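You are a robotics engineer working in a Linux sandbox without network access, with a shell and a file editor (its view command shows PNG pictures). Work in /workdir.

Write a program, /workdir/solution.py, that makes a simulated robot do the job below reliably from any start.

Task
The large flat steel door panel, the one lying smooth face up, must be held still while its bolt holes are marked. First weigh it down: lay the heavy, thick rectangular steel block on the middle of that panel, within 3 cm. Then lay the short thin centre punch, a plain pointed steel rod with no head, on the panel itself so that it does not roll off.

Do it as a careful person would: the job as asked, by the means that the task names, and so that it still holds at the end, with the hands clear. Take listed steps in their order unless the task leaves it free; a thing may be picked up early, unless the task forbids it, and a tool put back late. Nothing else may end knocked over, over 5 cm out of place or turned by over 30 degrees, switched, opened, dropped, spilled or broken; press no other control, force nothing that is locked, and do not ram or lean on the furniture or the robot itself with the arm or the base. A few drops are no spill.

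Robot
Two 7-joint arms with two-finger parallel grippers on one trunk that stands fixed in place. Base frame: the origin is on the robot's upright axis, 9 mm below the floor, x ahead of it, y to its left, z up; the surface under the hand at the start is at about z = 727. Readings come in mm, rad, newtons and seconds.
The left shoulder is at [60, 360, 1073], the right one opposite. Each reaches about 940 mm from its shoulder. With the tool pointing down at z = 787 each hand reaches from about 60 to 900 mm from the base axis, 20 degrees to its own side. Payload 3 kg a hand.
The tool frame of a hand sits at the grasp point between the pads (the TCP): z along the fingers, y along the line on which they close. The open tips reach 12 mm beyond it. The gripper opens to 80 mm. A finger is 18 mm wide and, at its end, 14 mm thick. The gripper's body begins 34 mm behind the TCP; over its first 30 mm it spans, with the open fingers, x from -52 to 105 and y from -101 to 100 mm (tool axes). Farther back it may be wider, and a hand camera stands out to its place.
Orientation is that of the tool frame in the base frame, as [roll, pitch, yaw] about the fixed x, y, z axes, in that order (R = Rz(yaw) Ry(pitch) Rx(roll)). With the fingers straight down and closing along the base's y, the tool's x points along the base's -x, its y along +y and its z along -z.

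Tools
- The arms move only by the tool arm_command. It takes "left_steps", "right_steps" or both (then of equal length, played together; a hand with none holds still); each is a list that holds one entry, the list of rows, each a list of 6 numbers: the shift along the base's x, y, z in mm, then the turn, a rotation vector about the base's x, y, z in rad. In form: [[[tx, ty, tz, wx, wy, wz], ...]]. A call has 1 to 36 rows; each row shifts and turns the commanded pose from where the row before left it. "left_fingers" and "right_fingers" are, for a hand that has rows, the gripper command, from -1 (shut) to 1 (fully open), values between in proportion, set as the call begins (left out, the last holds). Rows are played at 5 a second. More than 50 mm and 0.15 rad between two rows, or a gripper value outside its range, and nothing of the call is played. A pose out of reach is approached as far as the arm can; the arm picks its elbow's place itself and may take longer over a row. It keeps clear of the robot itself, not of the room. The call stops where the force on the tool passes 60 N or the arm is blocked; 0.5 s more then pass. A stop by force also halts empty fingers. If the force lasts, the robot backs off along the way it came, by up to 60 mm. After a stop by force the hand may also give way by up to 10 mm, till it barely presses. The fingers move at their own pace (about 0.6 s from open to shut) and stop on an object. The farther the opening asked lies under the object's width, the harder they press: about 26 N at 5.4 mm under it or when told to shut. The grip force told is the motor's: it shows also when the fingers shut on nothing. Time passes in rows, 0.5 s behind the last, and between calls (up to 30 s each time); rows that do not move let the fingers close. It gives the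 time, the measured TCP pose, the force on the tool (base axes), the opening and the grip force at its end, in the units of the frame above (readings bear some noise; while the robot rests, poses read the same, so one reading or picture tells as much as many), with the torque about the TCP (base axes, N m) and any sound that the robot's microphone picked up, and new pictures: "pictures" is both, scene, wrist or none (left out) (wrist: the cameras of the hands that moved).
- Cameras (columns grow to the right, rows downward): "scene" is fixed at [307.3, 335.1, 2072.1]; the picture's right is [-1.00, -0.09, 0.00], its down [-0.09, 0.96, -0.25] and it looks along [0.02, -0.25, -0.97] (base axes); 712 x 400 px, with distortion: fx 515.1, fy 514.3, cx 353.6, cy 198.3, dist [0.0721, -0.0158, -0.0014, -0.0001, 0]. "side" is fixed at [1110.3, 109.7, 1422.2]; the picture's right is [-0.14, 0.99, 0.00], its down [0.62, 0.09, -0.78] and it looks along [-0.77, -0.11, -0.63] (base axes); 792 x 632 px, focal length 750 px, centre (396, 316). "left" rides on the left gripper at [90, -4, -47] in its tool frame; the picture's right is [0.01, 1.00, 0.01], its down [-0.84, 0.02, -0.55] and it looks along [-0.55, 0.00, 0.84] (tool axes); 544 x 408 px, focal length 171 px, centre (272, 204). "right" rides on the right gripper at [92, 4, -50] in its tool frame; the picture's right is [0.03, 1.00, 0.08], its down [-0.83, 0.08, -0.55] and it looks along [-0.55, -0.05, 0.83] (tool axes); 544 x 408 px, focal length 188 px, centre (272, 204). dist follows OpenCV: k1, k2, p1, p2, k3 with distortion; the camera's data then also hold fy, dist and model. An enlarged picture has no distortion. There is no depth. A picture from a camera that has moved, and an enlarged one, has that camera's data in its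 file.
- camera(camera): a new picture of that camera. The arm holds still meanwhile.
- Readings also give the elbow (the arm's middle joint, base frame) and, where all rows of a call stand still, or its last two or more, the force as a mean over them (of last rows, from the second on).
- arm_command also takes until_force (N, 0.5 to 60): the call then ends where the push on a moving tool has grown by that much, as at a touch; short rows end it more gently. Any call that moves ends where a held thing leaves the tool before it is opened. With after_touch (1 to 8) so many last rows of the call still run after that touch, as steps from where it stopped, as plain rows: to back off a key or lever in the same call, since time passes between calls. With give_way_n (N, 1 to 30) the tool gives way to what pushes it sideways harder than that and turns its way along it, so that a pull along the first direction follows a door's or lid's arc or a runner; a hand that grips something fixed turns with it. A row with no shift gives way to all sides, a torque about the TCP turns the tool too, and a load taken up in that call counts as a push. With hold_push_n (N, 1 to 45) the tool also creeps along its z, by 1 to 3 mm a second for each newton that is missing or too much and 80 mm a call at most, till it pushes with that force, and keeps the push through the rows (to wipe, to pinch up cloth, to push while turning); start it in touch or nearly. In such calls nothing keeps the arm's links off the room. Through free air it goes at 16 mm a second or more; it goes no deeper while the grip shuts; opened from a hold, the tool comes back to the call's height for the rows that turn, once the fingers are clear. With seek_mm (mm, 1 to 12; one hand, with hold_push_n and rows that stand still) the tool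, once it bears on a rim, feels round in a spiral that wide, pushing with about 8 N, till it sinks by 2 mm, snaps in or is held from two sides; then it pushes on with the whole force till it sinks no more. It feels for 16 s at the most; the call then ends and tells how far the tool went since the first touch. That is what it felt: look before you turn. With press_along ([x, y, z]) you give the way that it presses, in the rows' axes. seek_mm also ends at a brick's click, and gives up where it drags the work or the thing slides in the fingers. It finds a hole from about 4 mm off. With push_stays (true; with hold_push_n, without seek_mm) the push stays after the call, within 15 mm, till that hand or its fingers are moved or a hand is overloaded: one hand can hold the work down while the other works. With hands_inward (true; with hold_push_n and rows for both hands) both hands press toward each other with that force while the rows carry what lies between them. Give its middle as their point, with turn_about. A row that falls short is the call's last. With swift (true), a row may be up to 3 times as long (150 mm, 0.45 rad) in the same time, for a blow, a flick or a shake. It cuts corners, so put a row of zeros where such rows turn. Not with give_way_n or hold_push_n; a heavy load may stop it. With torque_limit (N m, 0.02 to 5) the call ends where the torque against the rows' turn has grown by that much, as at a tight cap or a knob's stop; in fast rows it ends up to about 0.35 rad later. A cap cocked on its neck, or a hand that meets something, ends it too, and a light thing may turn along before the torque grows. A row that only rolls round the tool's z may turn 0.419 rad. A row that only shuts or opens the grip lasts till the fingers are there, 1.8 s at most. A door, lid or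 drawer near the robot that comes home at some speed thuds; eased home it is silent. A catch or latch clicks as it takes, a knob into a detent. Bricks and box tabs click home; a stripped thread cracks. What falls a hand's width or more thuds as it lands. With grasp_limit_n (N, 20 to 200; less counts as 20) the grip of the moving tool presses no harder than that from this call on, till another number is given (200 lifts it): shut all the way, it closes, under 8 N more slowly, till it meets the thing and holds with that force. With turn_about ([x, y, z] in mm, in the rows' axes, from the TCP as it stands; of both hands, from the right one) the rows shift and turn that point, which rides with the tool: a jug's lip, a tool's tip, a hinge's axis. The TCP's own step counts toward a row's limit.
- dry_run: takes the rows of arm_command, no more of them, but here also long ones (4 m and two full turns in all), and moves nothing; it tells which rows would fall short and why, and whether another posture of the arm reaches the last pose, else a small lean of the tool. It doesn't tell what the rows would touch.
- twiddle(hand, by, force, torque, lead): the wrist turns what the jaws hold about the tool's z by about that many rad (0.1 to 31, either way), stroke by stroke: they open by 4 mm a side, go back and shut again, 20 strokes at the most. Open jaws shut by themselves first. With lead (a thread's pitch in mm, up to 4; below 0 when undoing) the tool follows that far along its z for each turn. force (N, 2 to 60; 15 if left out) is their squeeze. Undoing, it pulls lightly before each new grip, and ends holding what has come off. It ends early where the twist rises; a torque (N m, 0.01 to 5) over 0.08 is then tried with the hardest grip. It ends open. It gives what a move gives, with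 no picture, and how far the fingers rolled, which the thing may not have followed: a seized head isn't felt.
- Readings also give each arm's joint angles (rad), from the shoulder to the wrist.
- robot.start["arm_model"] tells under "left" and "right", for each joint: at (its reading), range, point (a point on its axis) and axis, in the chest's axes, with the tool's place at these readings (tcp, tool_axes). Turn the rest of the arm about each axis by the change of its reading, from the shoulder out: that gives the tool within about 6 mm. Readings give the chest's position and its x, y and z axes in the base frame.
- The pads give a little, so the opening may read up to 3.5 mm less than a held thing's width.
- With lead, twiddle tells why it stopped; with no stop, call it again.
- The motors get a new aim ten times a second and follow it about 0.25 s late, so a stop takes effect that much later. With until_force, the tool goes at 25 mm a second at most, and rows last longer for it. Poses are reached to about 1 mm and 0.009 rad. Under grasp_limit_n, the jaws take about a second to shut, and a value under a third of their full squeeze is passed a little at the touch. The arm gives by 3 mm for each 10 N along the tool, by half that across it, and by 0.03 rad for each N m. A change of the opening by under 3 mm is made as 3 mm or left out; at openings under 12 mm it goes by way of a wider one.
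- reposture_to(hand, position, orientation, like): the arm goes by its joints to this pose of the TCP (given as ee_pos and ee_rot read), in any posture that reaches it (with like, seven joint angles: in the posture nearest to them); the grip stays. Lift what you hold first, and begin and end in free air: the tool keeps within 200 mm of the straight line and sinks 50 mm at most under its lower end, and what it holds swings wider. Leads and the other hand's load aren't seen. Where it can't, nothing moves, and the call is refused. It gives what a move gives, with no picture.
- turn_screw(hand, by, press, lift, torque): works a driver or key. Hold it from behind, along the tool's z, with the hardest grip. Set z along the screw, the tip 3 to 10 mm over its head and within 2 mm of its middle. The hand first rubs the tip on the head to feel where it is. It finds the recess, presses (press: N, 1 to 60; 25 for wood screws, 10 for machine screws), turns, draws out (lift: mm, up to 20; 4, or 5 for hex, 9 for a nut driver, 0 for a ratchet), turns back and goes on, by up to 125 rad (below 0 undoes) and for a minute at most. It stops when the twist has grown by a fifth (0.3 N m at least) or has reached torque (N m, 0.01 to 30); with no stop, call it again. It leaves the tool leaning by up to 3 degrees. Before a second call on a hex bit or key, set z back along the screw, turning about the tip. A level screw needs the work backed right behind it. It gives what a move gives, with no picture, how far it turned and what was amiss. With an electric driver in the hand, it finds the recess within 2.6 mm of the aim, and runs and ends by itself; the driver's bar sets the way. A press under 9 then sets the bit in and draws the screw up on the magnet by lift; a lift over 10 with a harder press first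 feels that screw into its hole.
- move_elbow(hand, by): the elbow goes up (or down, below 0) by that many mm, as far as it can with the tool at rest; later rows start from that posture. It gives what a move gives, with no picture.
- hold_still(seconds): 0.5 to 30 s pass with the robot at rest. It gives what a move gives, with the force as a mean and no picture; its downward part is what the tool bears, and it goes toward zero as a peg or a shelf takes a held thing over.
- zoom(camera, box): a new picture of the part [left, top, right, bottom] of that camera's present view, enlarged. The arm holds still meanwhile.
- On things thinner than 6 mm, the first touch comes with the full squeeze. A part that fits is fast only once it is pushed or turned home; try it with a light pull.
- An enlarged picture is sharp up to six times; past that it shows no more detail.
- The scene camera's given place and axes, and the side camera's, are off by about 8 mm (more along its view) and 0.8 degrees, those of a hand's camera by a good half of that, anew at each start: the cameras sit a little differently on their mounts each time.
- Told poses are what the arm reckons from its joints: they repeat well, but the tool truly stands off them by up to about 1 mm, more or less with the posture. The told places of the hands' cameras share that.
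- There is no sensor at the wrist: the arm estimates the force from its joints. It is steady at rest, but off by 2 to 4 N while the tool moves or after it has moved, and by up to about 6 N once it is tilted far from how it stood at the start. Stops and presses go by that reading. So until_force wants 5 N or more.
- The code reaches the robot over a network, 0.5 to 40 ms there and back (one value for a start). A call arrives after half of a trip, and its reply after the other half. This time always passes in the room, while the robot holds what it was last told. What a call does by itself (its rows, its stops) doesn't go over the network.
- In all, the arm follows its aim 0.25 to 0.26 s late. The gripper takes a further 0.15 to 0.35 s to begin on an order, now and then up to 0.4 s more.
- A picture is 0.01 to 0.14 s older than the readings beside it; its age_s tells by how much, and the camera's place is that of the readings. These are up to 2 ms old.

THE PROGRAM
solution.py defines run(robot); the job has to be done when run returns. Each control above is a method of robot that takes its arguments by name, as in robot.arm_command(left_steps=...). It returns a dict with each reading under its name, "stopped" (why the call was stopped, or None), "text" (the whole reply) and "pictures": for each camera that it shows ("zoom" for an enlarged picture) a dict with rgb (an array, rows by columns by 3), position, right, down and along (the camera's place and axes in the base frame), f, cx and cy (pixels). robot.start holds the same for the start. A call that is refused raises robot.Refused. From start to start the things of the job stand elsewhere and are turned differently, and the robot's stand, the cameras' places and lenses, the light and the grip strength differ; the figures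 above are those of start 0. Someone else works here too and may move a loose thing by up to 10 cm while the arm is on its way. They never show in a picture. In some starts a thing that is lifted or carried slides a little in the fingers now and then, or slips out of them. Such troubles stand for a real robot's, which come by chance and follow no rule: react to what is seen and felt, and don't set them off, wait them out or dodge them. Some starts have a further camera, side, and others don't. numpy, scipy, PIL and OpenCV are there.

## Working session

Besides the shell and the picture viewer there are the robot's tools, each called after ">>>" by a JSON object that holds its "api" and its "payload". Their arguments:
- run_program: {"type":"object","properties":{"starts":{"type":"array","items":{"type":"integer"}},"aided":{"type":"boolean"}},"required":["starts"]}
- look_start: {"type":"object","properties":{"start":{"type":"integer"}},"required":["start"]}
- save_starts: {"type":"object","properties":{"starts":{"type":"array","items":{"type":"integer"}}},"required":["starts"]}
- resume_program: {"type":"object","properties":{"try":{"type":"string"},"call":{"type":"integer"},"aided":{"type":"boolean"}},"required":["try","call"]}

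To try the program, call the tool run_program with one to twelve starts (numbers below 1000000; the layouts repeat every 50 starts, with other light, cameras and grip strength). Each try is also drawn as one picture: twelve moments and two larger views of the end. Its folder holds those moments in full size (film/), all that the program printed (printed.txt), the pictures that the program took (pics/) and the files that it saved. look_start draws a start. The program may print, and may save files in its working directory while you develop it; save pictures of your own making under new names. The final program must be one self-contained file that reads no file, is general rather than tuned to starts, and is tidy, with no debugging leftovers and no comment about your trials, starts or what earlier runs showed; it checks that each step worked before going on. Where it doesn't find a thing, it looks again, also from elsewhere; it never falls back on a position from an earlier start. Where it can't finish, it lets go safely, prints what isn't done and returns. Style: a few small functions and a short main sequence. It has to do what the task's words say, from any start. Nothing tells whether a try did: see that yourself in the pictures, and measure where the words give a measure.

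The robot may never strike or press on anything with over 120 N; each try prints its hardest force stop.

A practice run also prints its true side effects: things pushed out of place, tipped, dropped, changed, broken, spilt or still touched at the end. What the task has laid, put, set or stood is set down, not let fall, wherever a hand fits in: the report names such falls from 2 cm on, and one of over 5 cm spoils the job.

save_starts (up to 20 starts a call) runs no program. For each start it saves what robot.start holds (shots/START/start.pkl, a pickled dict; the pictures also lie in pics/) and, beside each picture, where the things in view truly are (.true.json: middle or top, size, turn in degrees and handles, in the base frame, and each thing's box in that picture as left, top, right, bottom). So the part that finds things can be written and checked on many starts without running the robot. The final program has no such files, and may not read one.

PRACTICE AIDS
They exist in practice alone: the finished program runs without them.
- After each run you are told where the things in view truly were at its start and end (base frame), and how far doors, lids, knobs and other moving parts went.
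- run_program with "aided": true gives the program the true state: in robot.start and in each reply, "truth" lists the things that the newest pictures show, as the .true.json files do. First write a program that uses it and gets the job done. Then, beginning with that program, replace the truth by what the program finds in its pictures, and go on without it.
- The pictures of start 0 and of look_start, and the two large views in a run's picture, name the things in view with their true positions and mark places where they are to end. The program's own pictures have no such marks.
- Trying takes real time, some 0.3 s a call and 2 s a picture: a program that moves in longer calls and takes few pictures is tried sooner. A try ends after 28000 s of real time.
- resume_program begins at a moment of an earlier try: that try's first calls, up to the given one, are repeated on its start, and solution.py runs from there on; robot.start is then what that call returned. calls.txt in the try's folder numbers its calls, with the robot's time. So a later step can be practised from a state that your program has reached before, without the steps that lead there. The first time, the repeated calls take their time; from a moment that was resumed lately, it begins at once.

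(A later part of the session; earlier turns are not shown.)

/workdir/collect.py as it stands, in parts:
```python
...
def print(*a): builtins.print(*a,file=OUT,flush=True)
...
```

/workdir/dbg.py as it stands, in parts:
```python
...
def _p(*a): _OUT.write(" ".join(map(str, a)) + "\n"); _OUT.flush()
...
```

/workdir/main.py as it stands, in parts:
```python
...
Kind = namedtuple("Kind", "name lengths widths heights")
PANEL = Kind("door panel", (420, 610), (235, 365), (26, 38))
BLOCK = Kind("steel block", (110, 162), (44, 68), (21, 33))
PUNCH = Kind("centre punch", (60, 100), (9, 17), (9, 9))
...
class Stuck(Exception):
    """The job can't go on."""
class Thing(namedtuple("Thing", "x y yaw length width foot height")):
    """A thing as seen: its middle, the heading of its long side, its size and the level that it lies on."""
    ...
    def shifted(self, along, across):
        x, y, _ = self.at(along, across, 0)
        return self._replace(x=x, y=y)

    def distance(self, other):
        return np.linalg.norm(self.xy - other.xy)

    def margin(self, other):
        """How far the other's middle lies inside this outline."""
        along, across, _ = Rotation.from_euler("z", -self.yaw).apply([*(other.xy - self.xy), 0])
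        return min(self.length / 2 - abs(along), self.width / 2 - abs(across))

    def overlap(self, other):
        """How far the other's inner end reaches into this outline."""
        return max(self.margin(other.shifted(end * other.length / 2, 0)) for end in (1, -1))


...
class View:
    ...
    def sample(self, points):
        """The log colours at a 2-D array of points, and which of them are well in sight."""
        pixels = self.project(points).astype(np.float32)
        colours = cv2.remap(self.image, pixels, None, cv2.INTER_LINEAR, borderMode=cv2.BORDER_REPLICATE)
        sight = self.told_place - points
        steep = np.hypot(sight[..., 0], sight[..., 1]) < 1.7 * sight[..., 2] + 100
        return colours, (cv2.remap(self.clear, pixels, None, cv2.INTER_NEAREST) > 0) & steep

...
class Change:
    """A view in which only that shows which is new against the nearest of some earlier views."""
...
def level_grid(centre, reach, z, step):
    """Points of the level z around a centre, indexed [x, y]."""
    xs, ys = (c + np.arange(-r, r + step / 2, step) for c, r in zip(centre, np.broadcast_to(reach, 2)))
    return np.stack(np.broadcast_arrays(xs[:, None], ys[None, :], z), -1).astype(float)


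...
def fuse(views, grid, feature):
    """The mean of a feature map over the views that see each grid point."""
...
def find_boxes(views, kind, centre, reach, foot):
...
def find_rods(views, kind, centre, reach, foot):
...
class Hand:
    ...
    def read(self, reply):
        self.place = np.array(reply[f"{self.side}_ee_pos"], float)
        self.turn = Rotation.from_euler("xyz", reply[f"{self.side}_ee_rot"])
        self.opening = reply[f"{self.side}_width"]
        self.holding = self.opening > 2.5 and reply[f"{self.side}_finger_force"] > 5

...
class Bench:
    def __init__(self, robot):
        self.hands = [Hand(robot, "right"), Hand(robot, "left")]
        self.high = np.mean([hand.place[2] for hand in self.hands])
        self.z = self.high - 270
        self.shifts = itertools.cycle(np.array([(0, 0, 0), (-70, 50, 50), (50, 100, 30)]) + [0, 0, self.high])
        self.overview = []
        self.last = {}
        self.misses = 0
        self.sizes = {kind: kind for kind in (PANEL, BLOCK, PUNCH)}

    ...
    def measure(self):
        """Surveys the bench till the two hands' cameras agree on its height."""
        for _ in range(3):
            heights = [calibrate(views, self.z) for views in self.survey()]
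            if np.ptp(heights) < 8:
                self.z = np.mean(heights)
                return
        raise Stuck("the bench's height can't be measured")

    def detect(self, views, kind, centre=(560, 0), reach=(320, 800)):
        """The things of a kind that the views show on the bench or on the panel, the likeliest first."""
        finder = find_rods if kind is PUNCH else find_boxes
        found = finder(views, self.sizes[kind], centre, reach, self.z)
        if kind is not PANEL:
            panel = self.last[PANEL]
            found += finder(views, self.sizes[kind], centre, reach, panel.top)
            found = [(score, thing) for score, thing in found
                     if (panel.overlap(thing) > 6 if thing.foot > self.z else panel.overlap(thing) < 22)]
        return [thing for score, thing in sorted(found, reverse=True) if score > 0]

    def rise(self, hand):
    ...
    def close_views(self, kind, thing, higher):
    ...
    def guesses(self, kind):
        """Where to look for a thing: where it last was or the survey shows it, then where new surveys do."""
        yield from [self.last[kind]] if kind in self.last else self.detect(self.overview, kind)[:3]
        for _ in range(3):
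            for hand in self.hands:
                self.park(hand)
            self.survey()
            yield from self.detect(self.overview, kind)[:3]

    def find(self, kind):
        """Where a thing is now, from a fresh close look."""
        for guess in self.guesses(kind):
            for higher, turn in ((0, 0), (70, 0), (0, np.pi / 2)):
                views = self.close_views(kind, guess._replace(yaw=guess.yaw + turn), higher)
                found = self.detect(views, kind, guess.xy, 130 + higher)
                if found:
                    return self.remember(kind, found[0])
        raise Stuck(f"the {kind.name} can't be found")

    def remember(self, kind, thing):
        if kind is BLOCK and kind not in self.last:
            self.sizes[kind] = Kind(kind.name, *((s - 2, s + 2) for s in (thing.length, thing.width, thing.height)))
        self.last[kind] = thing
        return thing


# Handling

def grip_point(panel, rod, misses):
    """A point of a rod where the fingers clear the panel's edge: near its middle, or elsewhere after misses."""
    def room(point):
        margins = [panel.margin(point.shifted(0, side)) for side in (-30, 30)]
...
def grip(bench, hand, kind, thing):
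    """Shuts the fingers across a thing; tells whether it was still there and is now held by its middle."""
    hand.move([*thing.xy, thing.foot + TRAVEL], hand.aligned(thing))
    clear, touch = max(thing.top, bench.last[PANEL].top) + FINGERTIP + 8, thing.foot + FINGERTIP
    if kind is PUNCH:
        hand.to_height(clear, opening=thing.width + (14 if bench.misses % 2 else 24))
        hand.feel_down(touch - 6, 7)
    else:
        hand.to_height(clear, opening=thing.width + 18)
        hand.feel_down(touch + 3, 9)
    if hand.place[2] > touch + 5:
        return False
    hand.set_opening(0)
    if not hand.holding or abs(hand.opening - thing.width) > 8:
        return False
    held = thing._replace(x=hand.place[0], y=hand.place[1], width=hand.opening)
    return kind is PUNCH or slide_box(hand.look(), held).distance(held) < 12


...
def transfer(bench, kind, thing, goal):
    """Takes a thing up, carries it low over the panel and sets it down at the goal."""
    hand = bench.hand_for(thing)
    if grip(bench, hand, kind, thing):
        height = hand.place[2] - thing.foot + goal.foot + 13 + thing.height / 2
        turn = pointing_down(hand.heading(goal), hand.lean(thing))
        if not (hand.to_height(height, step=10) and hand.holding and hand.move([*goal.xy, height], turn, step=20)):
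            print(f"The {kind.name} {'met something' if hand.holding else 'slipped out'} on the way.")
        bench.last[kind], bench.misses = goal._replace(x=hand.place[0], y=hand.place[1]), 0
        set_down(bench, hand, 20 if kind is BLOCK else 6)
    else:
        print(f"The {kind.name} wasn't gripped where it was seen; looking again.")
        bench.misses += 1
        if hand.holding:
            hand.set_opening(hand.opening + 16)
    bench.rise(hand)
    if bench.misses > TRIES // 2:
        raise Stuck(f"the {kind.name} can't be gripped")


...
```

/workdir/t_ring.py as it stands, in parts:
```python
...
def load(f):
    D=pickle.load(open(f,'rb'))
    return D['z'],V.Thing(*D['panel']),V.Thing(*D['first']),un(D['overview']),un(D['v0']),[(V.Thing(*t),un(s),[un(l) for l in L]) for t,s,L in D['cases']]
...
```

View /workdir/dbg_ring.png

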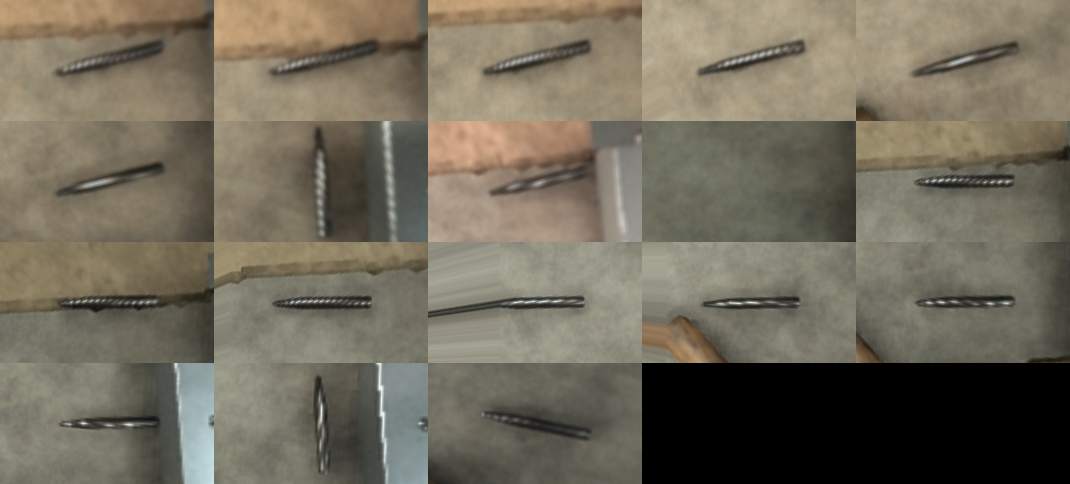

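```bash
cd /workdir && python3 - <<'E'
s=open('main.py').read()
def rep(a,b):
    global s
    assert s.count(a)==1,a
    s=s.replace(a,b)
rep('''        self.last = {}
''','''        self.first_views = []
        self.last, self.let_go = {}, {}
''')
rep('''                self.z = np.mean(heights)
''','''                self.z, self.first_views = np.mean(heights), list(self.overview)
''')
rep('''        return [thing for score, thing in sorted(found, reverse=True) if score > 0]
''','''        if kind is PUNCH:
            found = [(score, thing) for score, thing in found if self.last[BLOCK].margin(thing) < -15]
        return [thing for score, thing in sorted(found, reverse=True) if score > 0]
''')
rep('''        """Where to look for a thing: where it last was or the survey shows it, then where new surveys do."""
''','''        """Where to look for a thing: where it was let go, where it was last seen, then where new surveys show it."""
        if kind in self.let_go:
            yield self.let_go.pop(kind)
''')
rep('''        for guess in self.guesses(kind):
            for higher, turn in ((0, 0), (70, 0), (0, np.pi / 2)):
                views = self.close_views(kind, guess._replace(yaw=guess.yaw + turn), higher)
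                found = self.detect(views, kind, guess.xy, 130 + higher)
                if found:
                    return self.remember(kind, found[0])
        raise Stuck(f"the {kind.name} can't be found")

    def remember(self, kind, thing):
        if kind is BLOCK and kind not in self.last:
            self.sizes[kind] = Kind(kind.name, *((s - 2, s + 2) for s in (thing.length, thing.width, thing.height)))
''','''        for guess in self.guesses(kind):
            changes = []
            for higher, turn in ((0, 0), (70, 0), (0, np.pi / 2)):
                views = self.close_views(kind, guess._replace(yaw=guess.yaw + turn), higher)
                found = self.detect(views, kind, guess.xy, 130 + higher)
                if found:
                    return self.remember(kind, found[0], views)
                changes += [Change(view, self.first_views) for view in views]
            # A punch that has come to lie along some edge stands out only as a change.
            found = kind is PUNCH and self.detect(changes, kind, guess.xy, 130)
            if found:
                return self.remember(kind, found[0], [])
        raise Stuck(f"the {kind.name} can't be found")

    def remember(self, kind, thing, views):
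        if kind not in self.last:
            self.first_views += views
        if kind not in self.last and kind is BLOCK:
            self.sizes[kind] = Kind(kind.name, *((s - 2, s + 2) for s in (thing.length, thing.width, thing.height)))
''')
rep('''        bench.last[kind], bench.misses = goal''','''        bench.let_go[kind], bench.misses = goal''')
open('main.py','w').write(s)
E
cat > t_fp.py <<'E'
import glob,numpy as np,t49,t_ring,main as V
from multiprocessing import Pool
def rods(vs,c,z,panel):
    f=[x for lv in (z,panel.top) for x in V.find_rods(vs,V.PUNCH,c,130,lv)]
    return sorted([x for x in f if (panel.overlap(x[1])>6 if x[1].foot>z else panel.overlap(x[1])<22)],reverse=True)
def job(d):
    W,z=t49.load(d)
    if len(W)!=29: return
    panel=max(V.find_boxes(W[10:12],V.PANEL,W[11].tcp[:2]+[70,0],130,z))[1];o=[]
    for a,old in ((19,W[:14]),(21,W[:14]+W[19:21])):
        c=W[a+1].tcp[:2];t=rods(W[a:a+2],c,z,panel)[0][1]
        f=rods([V.Change(v,old) for v in W[a:a+2]],c,z,panel)
        fa=max(x for x in f+[(-9,t._replace(x=0))] if x[1].distance(t)>=25)
        o.append('%.2f/%5.2f (margin %4.0f)'%(max([x[0] for x in f if x[1].distance(t)<10],default=-9),fa[0],panel.margin(fa[1])))
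    return d+'  '+'   '.join(o)
def job2(f):
    z,panel,first,ov,v0,cases=t_ring.load(f);o=[]
    for t,same,L in cases:
        if '37' in f: t=t._replace(x=439,y=-377)
        o.append(t_ring.ev([V.Change(v,ov) for v in sum(L,[])],first,130,z,panel,t))
    return f[5:16]+' survey as the only backdrop: '+' '.join(o)
if __name__=='__main__':
    with Pool(2) as P:
        for r in P.imap(job2,sorted(glob.glob('runs/019*/ring.pkl'))): print(r)
        for r in P.imap(job,[d[5:] for d in sorted(glob.glob('runs/01[578]_*'))]):
            if r: print(r)
E
python3 t_fp.py
```

```text
019_start13 survey as the only backdrop:  0.33/-1.00  0.12/-0.12  0.37/-0.39  0.40/-0.30  0.41/-0.33  0.37/-1.08  0.34/-0.23
019_start2/ survey as the only backdrop:  0.21/-0.67
019_start37 survey as the only backdrop:  0.41/-0.04
019_start46 survey as the only backdrop:  0.42/-0.68 -9.00/-1.08  0.48/-1.57  0.37/-1.00  0.43/-0.37  0.44/-0.60  0.34/-0.48  0.40/-2.40
019_start49 survey as the only backdrop:  0.37/-0.65
015_start100  0.34/-1.51 (margin  -95)   0.42/-0.75 (margin   79)
015_start101  0.16/-1.54 (margin  -22)   0.35/-0.44 (margin   81)
015_start103  0.35/-2.25 (margin   20)   0.43/-0.11 (margin  128)
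015_start107  0.16/-2.72 (margin  -74)   0.40/ 0.15 (margin  132)
015_start115  0.26/-2.01 (margin   19)   -9.00/-1.00 (margin   -6)
017_start35  0.34/-0.68 (margin  -62)   0.39/-0.77 (margin   81)
017_start36  0.37/-0.31 (margin  -54)   0.43/-1.00 (margin   -0)
017_start38  0.15/-0.46 (margin  -22)   0.43/-1.04 (margin  127)
017_start39  -0.03/-0.68 (margin  -90)   0.36/-0.46 (margin   86)
017_start41  -9.00/-0.51 (margin  -69)   0.28/-0.72 (margin   82)
017_start42  -9.00/-0.29 (margin  -29)   -9.00/-1.00 (margin   42)
018_start43  0.40/-2.07 (margin -159)   0.40/ 0.03 (margin  118)
018_start44  -9.00/-0.12 (margin  -64)   -9.00/-2.65 (margin  -17)
018_start47  0.33/-0.21 (margin  -13)   0.42/-0.66 (margin   84)
018_start48  -9.00/-0.19 (margin  -72)   0.38/-0.84 (margin   94)
```

```bash
cd /workdir && cat > t_fp2.py <<'E'
import numpy as np,t49,t_fp,main as V
for d in ('015_start107','018_start43','015_start103'):
    W,z=t49.load(d)
    panel=max(V.find_boxes(W[10:12],V.PANEL,W[11].tcp[:2]+[70,0],130,z))[1]
    block=max(V.find_boxes(W[17:19],V.BLOCK,panel.xy,130,panel.top))[1]
    f=t_fp.rods([V.Change(v,W[:14]+W[19:21]) for v in W[21:23]],W[22].tcp[:2],z,panel)
    print(d,['%.2f block margin %.0f'%(s,block.margin(t)) for s,t in f[:4]])
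E
python3 t_fp2.py
cat > rim.py <<'E'


# ---- rehearsal: the first two carries leave the punch on the mat's rim ----
_tr = transfer
_n = [0]
def transfer(bench, kind, thing, goal):
    if kind is not PUNCH or _n[0] >= 2:
        return _tr(bench, kind, thing, goal)
    panel = bench.last[PANEL]
    d = (int(bench.z) % 3 - 1) * 6 + 3 * _n[0]
    spot = min((panel.shifted(a * (panel.length / 2 + 85), b * (panel.width / 2 - 9 + d)) for a in (1, -1) for b in (1, -1)), key=lambda p: p.x + p.y)
    _tr(bench, kind, thing, thing._replace(x=spot.x, y=spot.y, yaw=panel.yaw, foot=bench.z))
    if bench.misses == 0:
        _n[0] += 1
        _p("RIM", _n[0])
        if _n[0] == 1: bench.let_go.pop(kind)
        else: bench.let_go[kind] = bench.let_go[kind]._replace(foot=panel.top)
E
cat main.py dbg.py rim.py > solution.py
```

```text
015_start107 ['0.40 block margin -104', '0.15 block margin 21', '-1.00 block margin -210', '-1.11 block margin -2']
018_start43 ['0.40 block margin -91', '0.03 block margin 14', '-0.30 block margin -20', '-0.92 block margin -4']
015_start103 ['0.43 block margin -91', '-0.11 block margin 14', '-0.13 block margin 15', '-0.43 block margin -20']
```

>>> {"api": "run_program", "payload": {"starts": [49,44,41,38], "aided": true}}

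```text
start 49: the program ran to its end; ended at 247 s after 134 calls; force stops 0; side effects: none; picture: runs/020_start49/film.png
truly, at the start (base frame, mm): steel backing bar middle [435.0, 590.0, 830.0], turned 8.0 degrees; steel cabinet door panel middle [509.0, 22.0, 833.0], turned -83.0 degrees; centre punch middle [511.0, -336.0, 820.0], turned 4.0 degrees; old punched disc middle [578.0, 352.0, 816.0], turned -21.0 degrees; old punched disc middle [541.0, 375.0, 816.0], turned -67.0 degrees; punched disc middle [551.0, 387.0, 816.0], turned -8.0 degrees; punched disc middle [533.0, 384.0, 816.0], turned 173.0 degrees; old punched disc middle [520.0, 378.0, 817.0], turned -67.0 degrees; punched disc middle [544.0, 397.0, 816.0], turned -14.0 degrees; old punched disc middle [532.0, 396.0, 816.0], turned -50.0 degrees; old punched disc middle [510.0, 388.0, 816.0], turned -19.0 degrees; ball-pein hammer middle [741.0, -354.0, 829.0], turned 46.0 degrees; punched disc middle [515.0, 401.0, 816.0], turned -12.0 degrees; old punched disc middle [473.0, 329.0, 816.0], turned -49.0 degrees; old punched disc middle [497.0, 386.0, 816.0], turned -45.0 degrees; old punched disc middle [527.0, 412.0, 816.0], turned -17.0 degrees
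truly, at the end (base frame, mm): steel backing bar middle [509.0, 24.0, 864.0], turned 7.0 degrees; steel cabinet door panel middle [509.0, 22.0, 833.0], turned -83.0 degrees; centre punch middle [525.0, -111.0, 854.0], turned 7.0 degrees; hinge leaf middle [538.0, -637.0, 828.0], turned to 0.0 degrees (shut 0.0, open -180.0); black hinge middle [552.0, -641.0, 832.0], turned -14.0 degrees; black hinge middle [553.0, -619.0, 823.0], turned -145.0 degrees; hinge leaf middle [521.0, -647.0, 824.0], turned to 0.0 degrees (shut 0.0, open -180.0); hinge leaf middle [551.0, -644.0, 832.0], turned to 0.0 degrees (shut 0.0, open -180.0); hinge leaf middle [566.0, -623.0, 828.0], turned to -87.2 degrees (shut 0.0, open -180.0); black hinge middle [523.0, -648.0, 822.0], turned -132.0 degrees; black hinge middle [502.0, -666.0, 825.0], turned -44.0 degrees; hinge leaf middle [509.0, -660.0, 821.0], turned to -58.8 degrees (shut 0.0, open -180.0); hinge leaf middle [599.0, -600.0, 823.0], turned to 0.0 degrees (shut 0.0, open -180.0); punched disc middle [551.0, 387.0, 816.0], turned -8.0 degrees; old punched disc middle [541.0, 375.0, 816.0], turned -67.0 degrees; black hinge middle [615.0, -583.0, 819.0], turned -140.0 degrees
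truly, parts that move: hinge leaf turns from 0 (shut) to -180 (open) degrees: 0 at the start, 0 to 0 on the way, 0 at the end; hinge leaf turns from 0 (shut) to -180 (open) degrees: -17.6 at the start, -17.6 to -17.6 on the way, -17.6 at the end; hinge leaf turns from 0 (shut) to -180 (open) degrees: 0 at the start, 0 to 0 on the way, 0 at the end; front bolt guide slides from 30 (shut) to 89 (open) mm: 43.5 at the start, 30.5 to 48.8 on the way, 43.5 at the end; hinge leaf turns from 0 (shut) to -180 (open) degrees: -87.2 at the start, -87.2 to -87.2 on the way, -87.2 at the end; hinge leaf turns from 0 (shut) to -180 (open) degrees: 0 at the start, 0 to 0 on the way, 0 at the end; hinge leaf turns from 0 (shut) to -180 (open) degrees: 0 at the start, 0 to 0 on the way, 0 at the end; hinge leaf turns from 0 (shut) to -180 (open) degrees: 0 at the start, 0 to 0 on the way, 0 at the end
The centre punch wasn't gripped where it was seen; looking again.
The centre punch slipped out on the way.
Done.

start 44: the program ran to its end; ended at 269 s after 161 calls; force stops 0; side effects: none; picture: runs/020_start44/film.png
truly, at the start (base frame, mm): 
truly, at the end (base frame, mm): steel backing bar middle [527.0, -104.0, 791.0], turned -2.0 degrees; steel cabinet door panel middle [525.0, -104.0, 763.0], turned -92.0 degrees; centre punch middle [386.0, -424.0, 752.0], turned 173.0 degrees; front bolt guide middle [722.0, -566.0, 794.0], slid to 39.4 (shut 28.0, open 81.0); sheet offcut middle [570.0, -649.0, 753.0], turned -100.0 degrees; spare bolt guide middle [719.0, -623.0, 806.0], turned -71.0 degrees; old punched disc middle [560.0, 313.0, 748.0], turned -53.0 degrees; old punched disc middle [574.0, 317.0, 748.0], turned -87.0 degrees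; black hinge middle [540.0, -660.0, 751.0], turned -148.0 degrees; small tin middle [402.0, 654.0, 776.0], turned -92.0 degrees; old punched disc middle [602.0, 321.0, 748.0], turned -75.0 degrees; punched disc middle [594.0, 313.0, 748.0], turned -61.0 degrees; front bolt guide middle [724.0, -575.0, 779.0], slid to 27.6 (shut 28.0, open 81.0); hinge leaf middle [523.0, -673.0, 754.0], turned to 0.0 degrees (shut 0.0, open -180.0); spare bolt guide middle [697.0, -535.0, 752.0], turned -17.0 degrees; punched disc middle [585.0, 305.0, 748.0], turned -80.0 degrees
truly, parts that move: front bolt guide slides from 28 (shut) to 81 (open) mm: 39.4 at the start, 27.6 to 80 on the way, 27.6 at the end; hinge leaf turns from 0 (shut) to -180 (open) degrees: 0 at the start, 0 to 0 on the way, 0 at the end; hinge leaf turns from 0 (shut) to -180 (open) degrees: -86.6 at the start, -86.6 to -86.6 on the way, -86.6 at the end; hinge leaf turns from 0 (shut) to -180 (open) degrees: 0 at the start, 0 to 0 on the way, 0 at the end; hinge leaf turns from 0 (shut) to -180 (open) degrees: 0 at the start, 0 to 0 on the way, 0 at the end; hinge leaf turns from 0 (shut) to -180 (open) degrees: 0 at the start, 0 to 0 on the way, 0 at the end; hinge leaf turns from 0 (shut) to -180 (open) degrees: -16.7 at the start, -16.7 to -16.7 on the way, -16.7 at the end; hinge leaf turns from 0 (shut) to -180 (open) degrees: -58.8 at the start, -58.8 to -58.8 on the way, -58.8 at the end
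The centre punch slipped out on the way.
Stopped: the centre punch can't be found. Not done: laying the punch on the panel, the last check of the block.

start 41: the program ran to its end; ended at 211 s after 145 calls; force stops 0; side effects: none; picture: runs/020_start41/film.png
truly, at the start (base frame, mm): steel backing bar middle [370.0, 452.0, 756.0], turned 8.0 degrees; steel cabinet door panel middle [465.0, -98.0, 759.0], turned -94.0 degrees; centre punch middle [420.0, -411.0, 747.0], turned -5.0 degrees; punched disc middle [499.0, 199.0, 744.0], turned -76.0 degrees; punched disc middle [516.0, 250.0, 744.0], turned -78.0 degrees; punched disc middle [509.0, 260.0, 744.0], turned -52.0 degrees; old punched disc middle [474.0, 229.0, 744.0], turned -45.0 degrees; old punched disc middle [487.0, 273.0, 744.0], turned -75.0 degrees; old punched disc middle [518.0, 317.0, 744.0], turned -56.0 degrees; old punched disc middle [429.0, 223.0, 744.0], turned -21.0 degrees; ball-pein hammer middle [606.0, -473.0, 755.0], turned 35.0 degrees; hole punch middle [724.0, -164.0, 751.0], turned -55.0 degrees; spare bolt guide middle [644.0, -496.0, 748.0], turned 1.0 degrees; pencil stub middle [760.0, -321.0, 746.0], turned 163.0 degrees; short door panel middle [808.0, 441.0, 850.0], turned -90.0 degrees; short door panel middle [798.0, 414.0, 808.0], turned -88.0 degrees
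truly, at the end (base frame, mm): steel backing bar middle [467.0, -97.0, 787.0], turned -5.0 degrees; steel cabinet door panel middle [465.0, -98.0, 759.0], turned -94.0 degrees; centre punch middle [299.0, -410.0, 747.0], turned -4.0 degrees; sheet offcut middle [484.0, -644.0, 748.0], turned -102.0 degrees; black hinge middle [455.0, -654.0, 747.0], turned -151.0 degrees; hinge leaf middle [456.0, -657.0, 744.0], turned to 0.0 degrees (shut 0.0, open -180.0); hinge leaf middle [438.0, -667.0, 750.0], turned to 0.0 degrees (shut 0.0, open -180.0); black hinge middle [440.0, -668.0, 748.0], turned -116.0 degrees; spare bolt guide middle [617.0, -537.0, 748.0], turned -19.0 degrees; hinge leaf middle [464.0, -670.0, 749.0], turned to -18.1 degrees (shut 0.0, open -180.0); hinge leaf middle [497.0, -658.0, 747.0], turned to 0.0 degrees (shut 0.0, open -180.0); black hinge middle [465.0, -671.0, 744.0], turned -153.0 degrees; black hinge middle [498.0, -660.0, 744.0], turned -134.0 degrees; spare bolt guide middle [644.0, -496.0, 748.0], turned 1.0 degrees; front bolt guide middle [641.0, -568.0, 789.0], slid to 39.4 (shut 28.0, open 81.0); hinge leaf middle [497.0, -679.0, 757.0], turned to 0.0 degrees (shut 0.0, open -180.0)
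truly, parts that move: front bolt guide slides from 28 (shut) to 81 (open) mm: 39.4 at the start, 27.6 to 44.2 on the way, 39.4 at the end; rear bolt guide slides from -81 (shut) to -20 (open) mm: -68.7 at the start, -68.7 to -56.9 on the way, -68.7 at the end; hinge leaf turns from 0 (shut) to -180 (open) degrees: 0 at the start, 0 to 0 on the way, 0 at the end; left drawer slides from 0 (shut) to 314 (open) mm: 0 at the start, 0 to 0 on the way, 0 at the end; kitchen scale tare button slides from 0 (shut) to 2 (open) mm: -0 at the start, -0 to -0 on the way, -0 at the end; hinge leaf turns from 0 (shut) to -180 (open) degrees: 0 at the start, 0 to 0 on the way, 0 at the end; hinge leaf turns from 0 (shut) to -180 (open) degrees: 0 at the start, 0 to 0 on the way, 0 at the end; hinge leaf turns from 0 (shut) to -180 (open) degrees: 0 at the start, 0 to 0 on the way, 0 at the end
Stopped: the centre punch can't be found. Not done: laying the punch on the panel, the last check of the block.

start 38: the program ran to its end; ended at 261 s after 134 calls; force stops 0; side effects: none; picture: runs/020_start38/film.png
truly, at the start (base frame, mm): steel backing bar middle [479.0, 425.0, 831.0], turned 15.0 degrees; steel cabinet door panel middle [559.0, -56.0, 834.0], turned -92.0 degrees; centre punch middle [518.0, -403.0, 821.0], turned -13.0 degrees; old punched disc middle [568.0, 290.0, 818.0], turned -33.0 degrees; old punched disc middle [600.0, 292.0, 818.0], turned -32.0 degrees; old punched disc middle [603.0, 301.0, 818.0], turned -54.0 degrees; old punched disc middle [595.0, 315.0, 818.0], turned 23.0 degrees; old punched disc middle [615.0, 271.0, 818.0], turned -50.0 degrees; old punched disc middle [544.0, 302.0, 818.0], turned 22.0 degrees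; punched disc middle [605.0, 312.0, 818.0], turned -82.0 degrees; old punched disc middle [616.0, 300.0, 818.0], turned -28.0 degrees; old punched disc middle [624.0, 289.0, 818.0], turned -76.0 degrees; punched disc middle [600.0, 324.0, 818.0], turned -76.0 degrees; punched disc middle [610.0, 242.0, 818.0], turned -64.0 degrees; punched disc middle [530.0, 261.0, 818.0], turned -37.0 degrees; old punched disc middle [627.0, 300.0, 818.0], turned -91.0 degrees
truly, at the end (base frame, mm): steel backing bar middle [574.0, -54.0, 864.0], turned -2.0 degrees; steel cabinet door panel middle [559.0, -56.0, 834.0], turned -92.0 degrees; centre punch middle [570.0, -186.0, 855.0], turned -2.0 degrees; black hinge middle [502.0, -686.0, 824.0], turned -149.0 degrees; hinge leaf middle [517.0, -690.0, 829.0], turned to -86.9 degrees (shut 0.0, open -180.0); hinge leaf middle [487.0, -700.0, 824.0], turned to 0.0 degrees (shut 0.0, open -180.0); black hinge middle [514.0, -684.0, 818.0], turned -152.0 degrees; hinge leaf middle [552.0, -674.0, 824.0], turned to 0.0 degrees (shut 0.0, open -180.0); hinge leaf middle [468.0, -709.0, 824.0], turned to 0.0 degrees (shut 0.0, open -180.0); black hinge middle [570.0, -660.0, 821.0], turned -149.0 degrees; black hinge middle [554.0, -675.0, 822.0], turned -114.0 degrees; black hinge middle [470.0, -710.0, 822.0], turned -143.0 degrees; hinge leaf middle [498.0, -712.0, 827.0], turned to 0.0 degrees (shut 0.0, open -180.0); black hinge middle [500.0, -710.0, 826.0], turned -48.0 degrees; sheet offcut middle [602.0, -649.0, 823.0], turned -100.0 degrees; hinge leaf middle [455.0, -719.0, 822.0], turned to -58.9 degrees (shut 0.0, open -180.0)
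truly, parts that move: hinge leaf turns from 0 (shut) to -180 (open) degrees: 0 at the start, 0 to 0 on the way, 0 at the end; hinge leaf turns from 0 (shut) to -180 (open) degrees: -86.9 at the start, -86.9 to -86.9 on the way, -86.9 at the end; hinge leaf turns from 0 (shut) to -180 (open) degrees: -19.9 at the start, -19.9 to -19.9 on the way, -19.9 at the end; hinge leaf turns from 0 (shut) to -180 (open) degrees: 0 at the start, 0 to 0 on the way, 0 at the end; hinge leaf turns from 0 (shut) to -180 (open) degrees: 0 at the start, 0 to 0 on the way, 0 at the end; hinge leaf turns from 0 (shut) to -180 (open) degrees: 0 at the start, 0 to 0 on the way, 0 at the end; hinge leaf turns from 0 (shut) to -180 (open) degrees: 0 at the start, 0 to 0 on the way, 0 at the end; hinge leaf turns from 0 (shut) to -180 (open) degrees: -58.9 at the start, -58.9 to -58.9 on the way, -58.9 at the end
The centre punch wasn't gripped where it was seen; looking again.
Done.
```

```bash
cd /workdir && cp main.py solution.py; for d in runs/020_*; do echo $d; awk '/RIM/{p=1} p' $d/out.txt | grep -E "RIM|find_rods 6|STOP" | cut -c1-140 | grep -v "until_force" | head -14; done
```

```text
runs/020_start38
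RIM 1
RIM 2
runs/020_start41
RIM 1
       find_rods 6 -1.00 (560.4 -491.2 yaw 45 L75 W9 f743 h9) -1.68 (308.1 -363.9 yaw 89 L122 W9 f743 h9)
       find_rods 6 -0.55 (370.2 -337.9 yaw -3 L105 W9 f776 h9) -1.50 (224.7 -281.3 yaw -84 L114 W9 f776 h9)
runs/020_start44
RIM 1
       find_rods 6 0.15 (381.5 -416.0 yaw 88 L86 W9 f747 h9) -1.00 (621.0 -506.5 yaw 30 L44 W9 f747 h9)
       find_rods 6 -0.05 (402.2 -421.5 yaw 87 L81 W9 f781 h9) -0.26 (306.9 -304.7 yaw -31 L80 W9 f781 h9)
#79 r t 160.4 d [ 0.  0. 18.] {} at [380.8, -415.5, 777.5] F [-0.3, -0.3, -0.4] T [0.06, 0.02, 0.12] w 0.0 24.1 STOP stopped in row 3 (right
RIM 2
       find_rods 6 -2.14 (381.3 -458.2 yaw 84 L146 W9 f747 h9) -2.47 (381.0 -461.7 yaw 84 L152 W9 f747 h9)
       find_rods 6 -2.33 (381.4 -472.9 yaw 85 L138 W9 f781 h9) -2.57 (309.3 -466.8 yaw 87 L144 W9 f781 h9)
       find_rods 6 -0.76 (386.6 -418.3 yaw 87 L69 W9 f747 h9) -2.33 (381.2 -459.7 yaw 84 L150 W9 f747 h9)
       find_rods 6 -2.37 (383.5 -464.7 yaw 80 L130 W9 f781 h9) -2.74 (463.3 -344.6 yaw -2 L150 W9 f781 h9)
runs/020_start49
RIM 1
RIM 2
       find_rods 6 -0.47 (390.6 -299.5 yaw 86 L93 W9 f815 h9) -0.58 (260.0 -233.0 yaw -57 L96 W9 f815 h9)
       find_rods 6 -0.71 (277.7 -256.6 yaw -59 L80 W9 f847 h9) -2.20 (392.5 -194.8 yaw -82 L136 W9 f847 h9)
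       find_rods 6 0.24 (389.7 -342.4 yaw -82 L86 W9 f815 h9) 0.17 (389.5 -342.4 yaw -82 L86 W9 f815 h9)
       find_rods 6 -0.12 (322.8 -406.0 yaw -89 L70 W9 f847 h9) -0.19 (407.3 -355.1 yaw -78 L74 W9 f847 h9)
```

```bash
cd /workdir && cat > chg.py <<'E'
"""collect all change-detection cases into one pickle"""
import re,glob,pickle,numpy as np,main as V,rec,t_ring,t49
C=[]
for d in sorted(glob.glob('runs/02[0-9]_*/out.txt')):
    d=d.split('/')[1]
    vs,z,panel=rec.load(V,d);n=0;first=None;log=pickle.load(open(f'runs/{d}/log.pkl','rb'))[1]
    for l in open(f'runs/{d}/out.txt'):
        if l[0]=='#': n=int(l.split()[0][1:])
        upto=[v for v in vs if v.n<=n+1]
        if 'find_rods 2' in l and first is None: first=upto[-2:]
        if 'find_rods 6' in l and (not C or C[-1][0]!=f'{d}#{n}'):
            t=upto[-1].truth['centre punch']
            C.append((f'{d}#{n}',upto[-6:],vs[:14]+first,upto[-1].tcp[:2],z,panel,V.Thing(*t['centre'][:2],np.radians(t['yaw']+90),80,9,z,9)))
W,z=t49.load('018_start49');panel=max(V.find_boxes(W[10:12],V.PANEL,(509,22),130,z))[1]
C.append(('018_start49',W[23:29],W[:14]+W[19:21],(511,-336),z,panel,V.Thing(413,-356,np.radians(97),80,9,z,9)))
for f in sorted(glob.glob('runs/019*/ring.pkl')):
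    z,panel,first,ov,v0,cases=t_ring.load(f)
    for i,(t,same,L) in enumerate(cases):
        if '37' in f: t=t._replace(x=439,y=-377)
        C.append((f[5:16]+f'.{i}',sum(L,[]),ov+v0,first.xy,z,panel,t))
        if i<2: C.append((f[5:16]+f'.{i}ov',sum(L,[]),ov,first.xy,z,panel,t))
pickle.dump(C,open('chg.pkl','wb'))
E
python3 chg.py; cat > t_chg.py <<'E'
import sys,pickle,numpy as np,cv2,main as V,t_ring
from multiprocessing import Pool
from PIL import Image
C=pickle.load(open('chg.pkl','rb'))
def job(i):
    nm,vs,old,c,z,panel,t=C[i]
    ch=[V.Change(v,old) for v in vs]
    r=t_ring.ev(ch,t._replace(x=c[0],y=c[1]),130,z,panel,t)
    g=V.level_grid(t.xy,(40,110),z+4.5,1.5)
    col=lambda v:np.uint8((np.exp(v.sample(g)[0])-15).clip(0,255))
    im=np.vstack([col(vs[1]),col(ch[1].old),np.uint8(np.dstack([V.fuse(ch,g,V.streaks)]*3)*255)])
    return '%-19s %4.0f %4.0f %s'%(nm,*(t.xy-c),r),cv2.resize(np.pad(im,((2,2),(2,2),(0,0)),constant_values=255),None,fx=2,fy=2)
if __name__=='__main__':
    with Pool(2) as P: R=P.map(job,range(len(C)),1)
    for i in range(0,len(R),3): print(' | '.join(r[0] for r in R[i:i+3]))
    ims=[r[1] for r in R[:8]]
    Image.fromarray(np.vstack([np.hstack(ims[:4]),np.hstack(ims[4:])])).save('dbg_chg.png')
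E
python3 t_chg.py
```

```text
020_start41#80       -77    9 -2.16/-0.37 | 020_start44#73      -108  -11  0.15/-2.47 | 020_start44#92         6   -8 -9.00/-2.07
020_start44#104        5   -7 -0.75/-2.33 | 020_start49#94         0   -0 -9.00/-0.48 | 020_start49#106     -113   18  0.24/-2.42
018_start49          -98  -20  0.24/-0.29 | 019_start13.0        -94  -10  0.36/-0.43 | 019_start13.0ov      -94  -10  0.33/-1.00
019_start13.1       -110  -10  0.30/-0.34 | 019_start13.1ov     -110  -10  0.12/-0.12 | 019_start13.2        -82  -56  0.43/-0.32
019_start13.3         -8  -99  0.46/-0.24 | 019_start13.4         75  -63  0.41/-0.35 | 019_start13.5        100   -0  0.38/-0.95
019_start13.6         28   47  0.35/-0.30 | 019_start2/.0        -79   16  0.28/-0.67 | 019_start2/.0ov      -79   16  0.21/-0.67
019_start37.0        -76  -37  0.43/-0.16 | 019_start37.0ov      -76  -37  0.41/-0.04 | 019_start46.0        -94  -10  0.46/-0.28
019_start46.0ov      -94  -10  0.42/-0.68 | 019_start46.1       -110   -8  0.26/-2.34 | 019_start46.1ov     -110   -8 -9.00/-1.08
019_start46.2        -82  -56  0.48/-2.39 | 019_start46.3         -8  -99  0.31/-2.48 | 019_start46.4         77  -63  0.42/-1.18
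019_start46.5        100    2  0.44/-2.51 | 019_start46.6         91   45  0.36/-2.38 | 019_start46.7         21   53  0.42/-0.16
019_start49.0         88  -24  0.37/-0.16 | 019_start49.0ov       88  -24  0.37/-0.65
```

View /workdir/dbg_chg.png

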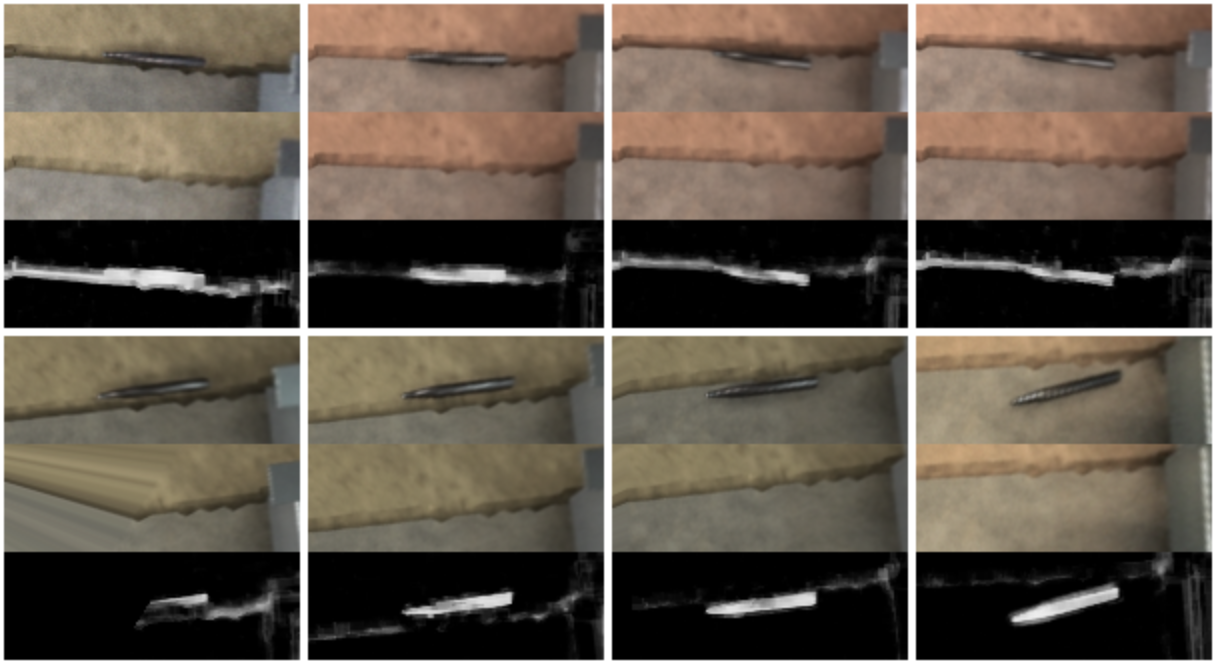

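```bash
cd /workdir && awk '/find_rods 2/{p=1} p' runs/020_start41/out.txt | grep -v TRUTH | cut -c1-118 | sed -n '1,2p;12,30p' | grep -v "find_rods 2 -"; cat > t_chg2.py <<'E'
import sys,pickle,numpy as np,cv2,main as V,t_ring
from multiprocessing import Pool
C=pickle.load(open('chg.pkl','rb'))
I=[0,1,2,3,4,5,6,9,10,16,22,23,28,29]
class Ch:
    def __init__(s,view,earlier,n,k,par):
        s.view=view;s.k=k;s.par=par
        s.earlier=sorted(earlier,key=lambda o:np.linalg.norm(o.told_place-view.told_place))[:n]
    def chart(s,grid,feature):
        new,seen=s.view.sample(grid);values=feature(new)
        ray=grid-s.view.told_place;g=grid-ray*s.par/ray[...,2:]
        for v in s.earlier:
            old,sb=v.sample(g)
            if s.k>1:
                old=old+cv2.medianBlur(np.uint8(((new-old)*60+128.5).clip(0,255)),23).astype(np.float32)/60-128/60
                K=np.ones((s.k,s.k));old=new.clip(cv2.erode(old,K),cv2.dilate(old,K))
            values=np.where(sb,np.minimum(values,feature((new-old).clip(-2.5,2.5)+3)),values)
        return values,seen
def job(a):
    i,p=a
    nm,vs,old,c,z,panel,t=C[i]
    f=V.find_rods([Ch(v,old,*p) for v in vs],V.PUNCH,c,130,z);f=[x for x in f if panel.overlap(x[1])<22]
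    tr=max([(x[0],x[1].distance(t)) for x in f if x[1].distance(t)<10],default=(-9,0));fa=max([x[0] for x in f if x[1].distance(t)>=10],default=-9)
    return tr[0],fa,tr[1]
if __name__=='__main__':
    with Pool(2) as P:
        for p in eval(sys.argv[1]):
            R=np.array(P.map(job,[(i,p) for i in I],1))
            print(p,' '.join('%5.2f'%v for v in R[:,0]),'| false %.2f err %.1f'%(R[:,1].max(),R[:,2].max()),flush=True)
E
python3 t_chg2.py "[(1,1,4.5),(3,1,0),(3,1,4.5),(5,1,4.5),(7,1,0),(7,1,4.5),(3,3,0),(3,3,4.5),(5,3,0),(3,5,0)]"
```

```text
       find_rods 2 0.32 (420.1 -407.7 yaw 86 L75 W9 f743 h9) -2.89 (410.5 -309.1 yaw -6 L158 W9 f743 h9)
#61 r t 132.5 d [  0.   0. 157.] {} at [299.4, -406.0, 846.4] F [2.1, 1.3, -1.3] T [-0.26, 0.45, -0.07] w 22.6 0.0  NO
#62 r t 133.2 d [40.  0. 66.] {} at [300.1, -406.2, 847.6] F [0.7, -0.1, -0.3] T [-0.15, 0.34, -0.04] w 22.6 0.0  NOTE
RIM 1
#63 r t 133.9 d [ 0.  0. 65.] {} at [300.3, -405.2, 849.5] F [1.3, -0.2, -0.8] T [-0.15, 0.33, -0.12] w 22.6 0.1  NOTE
#64 r t 134.7 d [40.  0. 63.] {} at [301.6, -405.2, 850.8] F [1.7, -2.4, 0.8] T [0.08, 0.37, -0.09] w 22.6 0.0  NOTE r
#65 r t 136.2 d [180.  14.  82.] {'right_fingers': 1.0} at [305.2, -403.8, 851.9] F [2.1, -2.1, 0.3] T [0.13, 0.38, 0.
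#67 r t 137.0 d [115.  -4.  61.] {'right_fingers': 1.0} at [308.7, -403.1, 853.3] F [1.8, -0.2, -0.5] T [-0.05, 0.37, 
#69 r t 138.0 d [ 0.  0. 59.] {} at [308.2, -403.4, 853.9] F [1.5, -0.4, 0.2] T [0.01, 0.3, -0.08] w 80.1 0.1  NOTE ri
#70 r t 138.8 d [40.  0. 59.] {} at [309.6, -402.4, 856.0] F [1.9, -0.8, 0.0] T [0.04, 0.29, -0.14] w 80.1 0.0  NOTE r
#71 r t 139.5 d [172.  11. 147.] {'right_fingers': 1.0} at [312.3, -402.3, 856.7] F [2.7, -0.7, -1.0] T [-0.01, 0.33, 
#73 r t 140.3 d [108.  -5. 126.] {'right_fingers': 1.0} at [313.4, -401.1, 857.8] F [1.6, 0.7, -2.0] T [-0.16, 0.19, -
#75 r t 141.4 d [ 0.  0. 55.] {} at [313.0, -401.2, 859.7] F [1.9, 1.1, -1.6] T [-0.19, 0.33, -0.2] w 80.1 0.2  NOTE r
#76 r t 142.2 d [40.  0. 53.] {} at [314.5, -400.1, 860.8] F [1.4, -0.5, -1.3] T [-0.12, 0.27, -0.24] w 80.1 0.0  NOTE
#77 r t 143.7 d [122. -69.  72.] {'right_fingers': 1.0} at [354.4, -422.3, 883.3] F [2.9, -0.1, 0.6] T [0.08, 0.45, -0
#79 r t 144.9 d [66. 15. 29.] {'right_fingers': 1.0} at [376.1, -418.7, 893.4] F [-0.2, 1.8, -0.2] T [-0.25, 0.21, -0.
(1, 1, 4.5) -9.00  0.13 -9.00 -9.00 -9.00  0.12  0.06  0.29  0.21  0.28  0.27  0.12  0.36  0.42 | false -0.35 err 5.9
(3, 1, 0) -2.04 -9.00 -9.00 -9.00 -9.00  0.19  0.19  0.32  0.21  0.26  0.29  0.05  0.38  0.42 | false 0.09 err 8.2
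(3, 1, 4.5) -9.00  0.21 -9.00 -9.00 -9.00  0.28  0.31  0.32  0.25  0.28  0.33  0.21  0.38  0.42 | false -0.12 err 5.2
(5, 1, 4.5) -9.00  0.23  0.08  0.03 -9.00  0.29  0.31  0.32  0.28  0.26  0.34  0.24  0.40  0.43 | false -0.04 err 3.7
(7, 1, 0) -2.01  0.18  0.00 -0.06 -9.00  0.26  0.26  0.33  0.26  0.22  0.29  0.14  0.39  0.41 | false -0.12 err 8.1
(7, 1, 4.5) -9.00  0.26  0.16  0.11 -9.00  0.29  0.30  0.31  0.28  0.22  0.34  0.26  0.40  0.42 | false -0.03 err 3.3
(3, 3, 0) -1.49  0.23 -9.00 -9.00 -9.00  0.28  0.32  0.37  0.32  0.30  0.41  0.36  0.42  0.42 | false -0.21 err 7.1
(3, 3, 4.5) -9.00  0.26 -9.00 -9.00 -9.00  0.28  0.32  0.38  0.35  0.29  0.42  0.42  0.42  0.42 | false -0.18 err 6.3
(5, 3, 0) -0.27  0.24 -9.00 -9.00 -9.00  0.30  0.31  0.37  0.33  0.30  0.40  0.37  0.42  0.42 | false -0.15 err 7.4
(3, 5, 0) -9.00  0.24 -9.00 -9.00  0.08  0.29  0.31  0.38  0.36  0.31  0.40  0.37  0.42  0.40 | false -0.15 err 6.3
```

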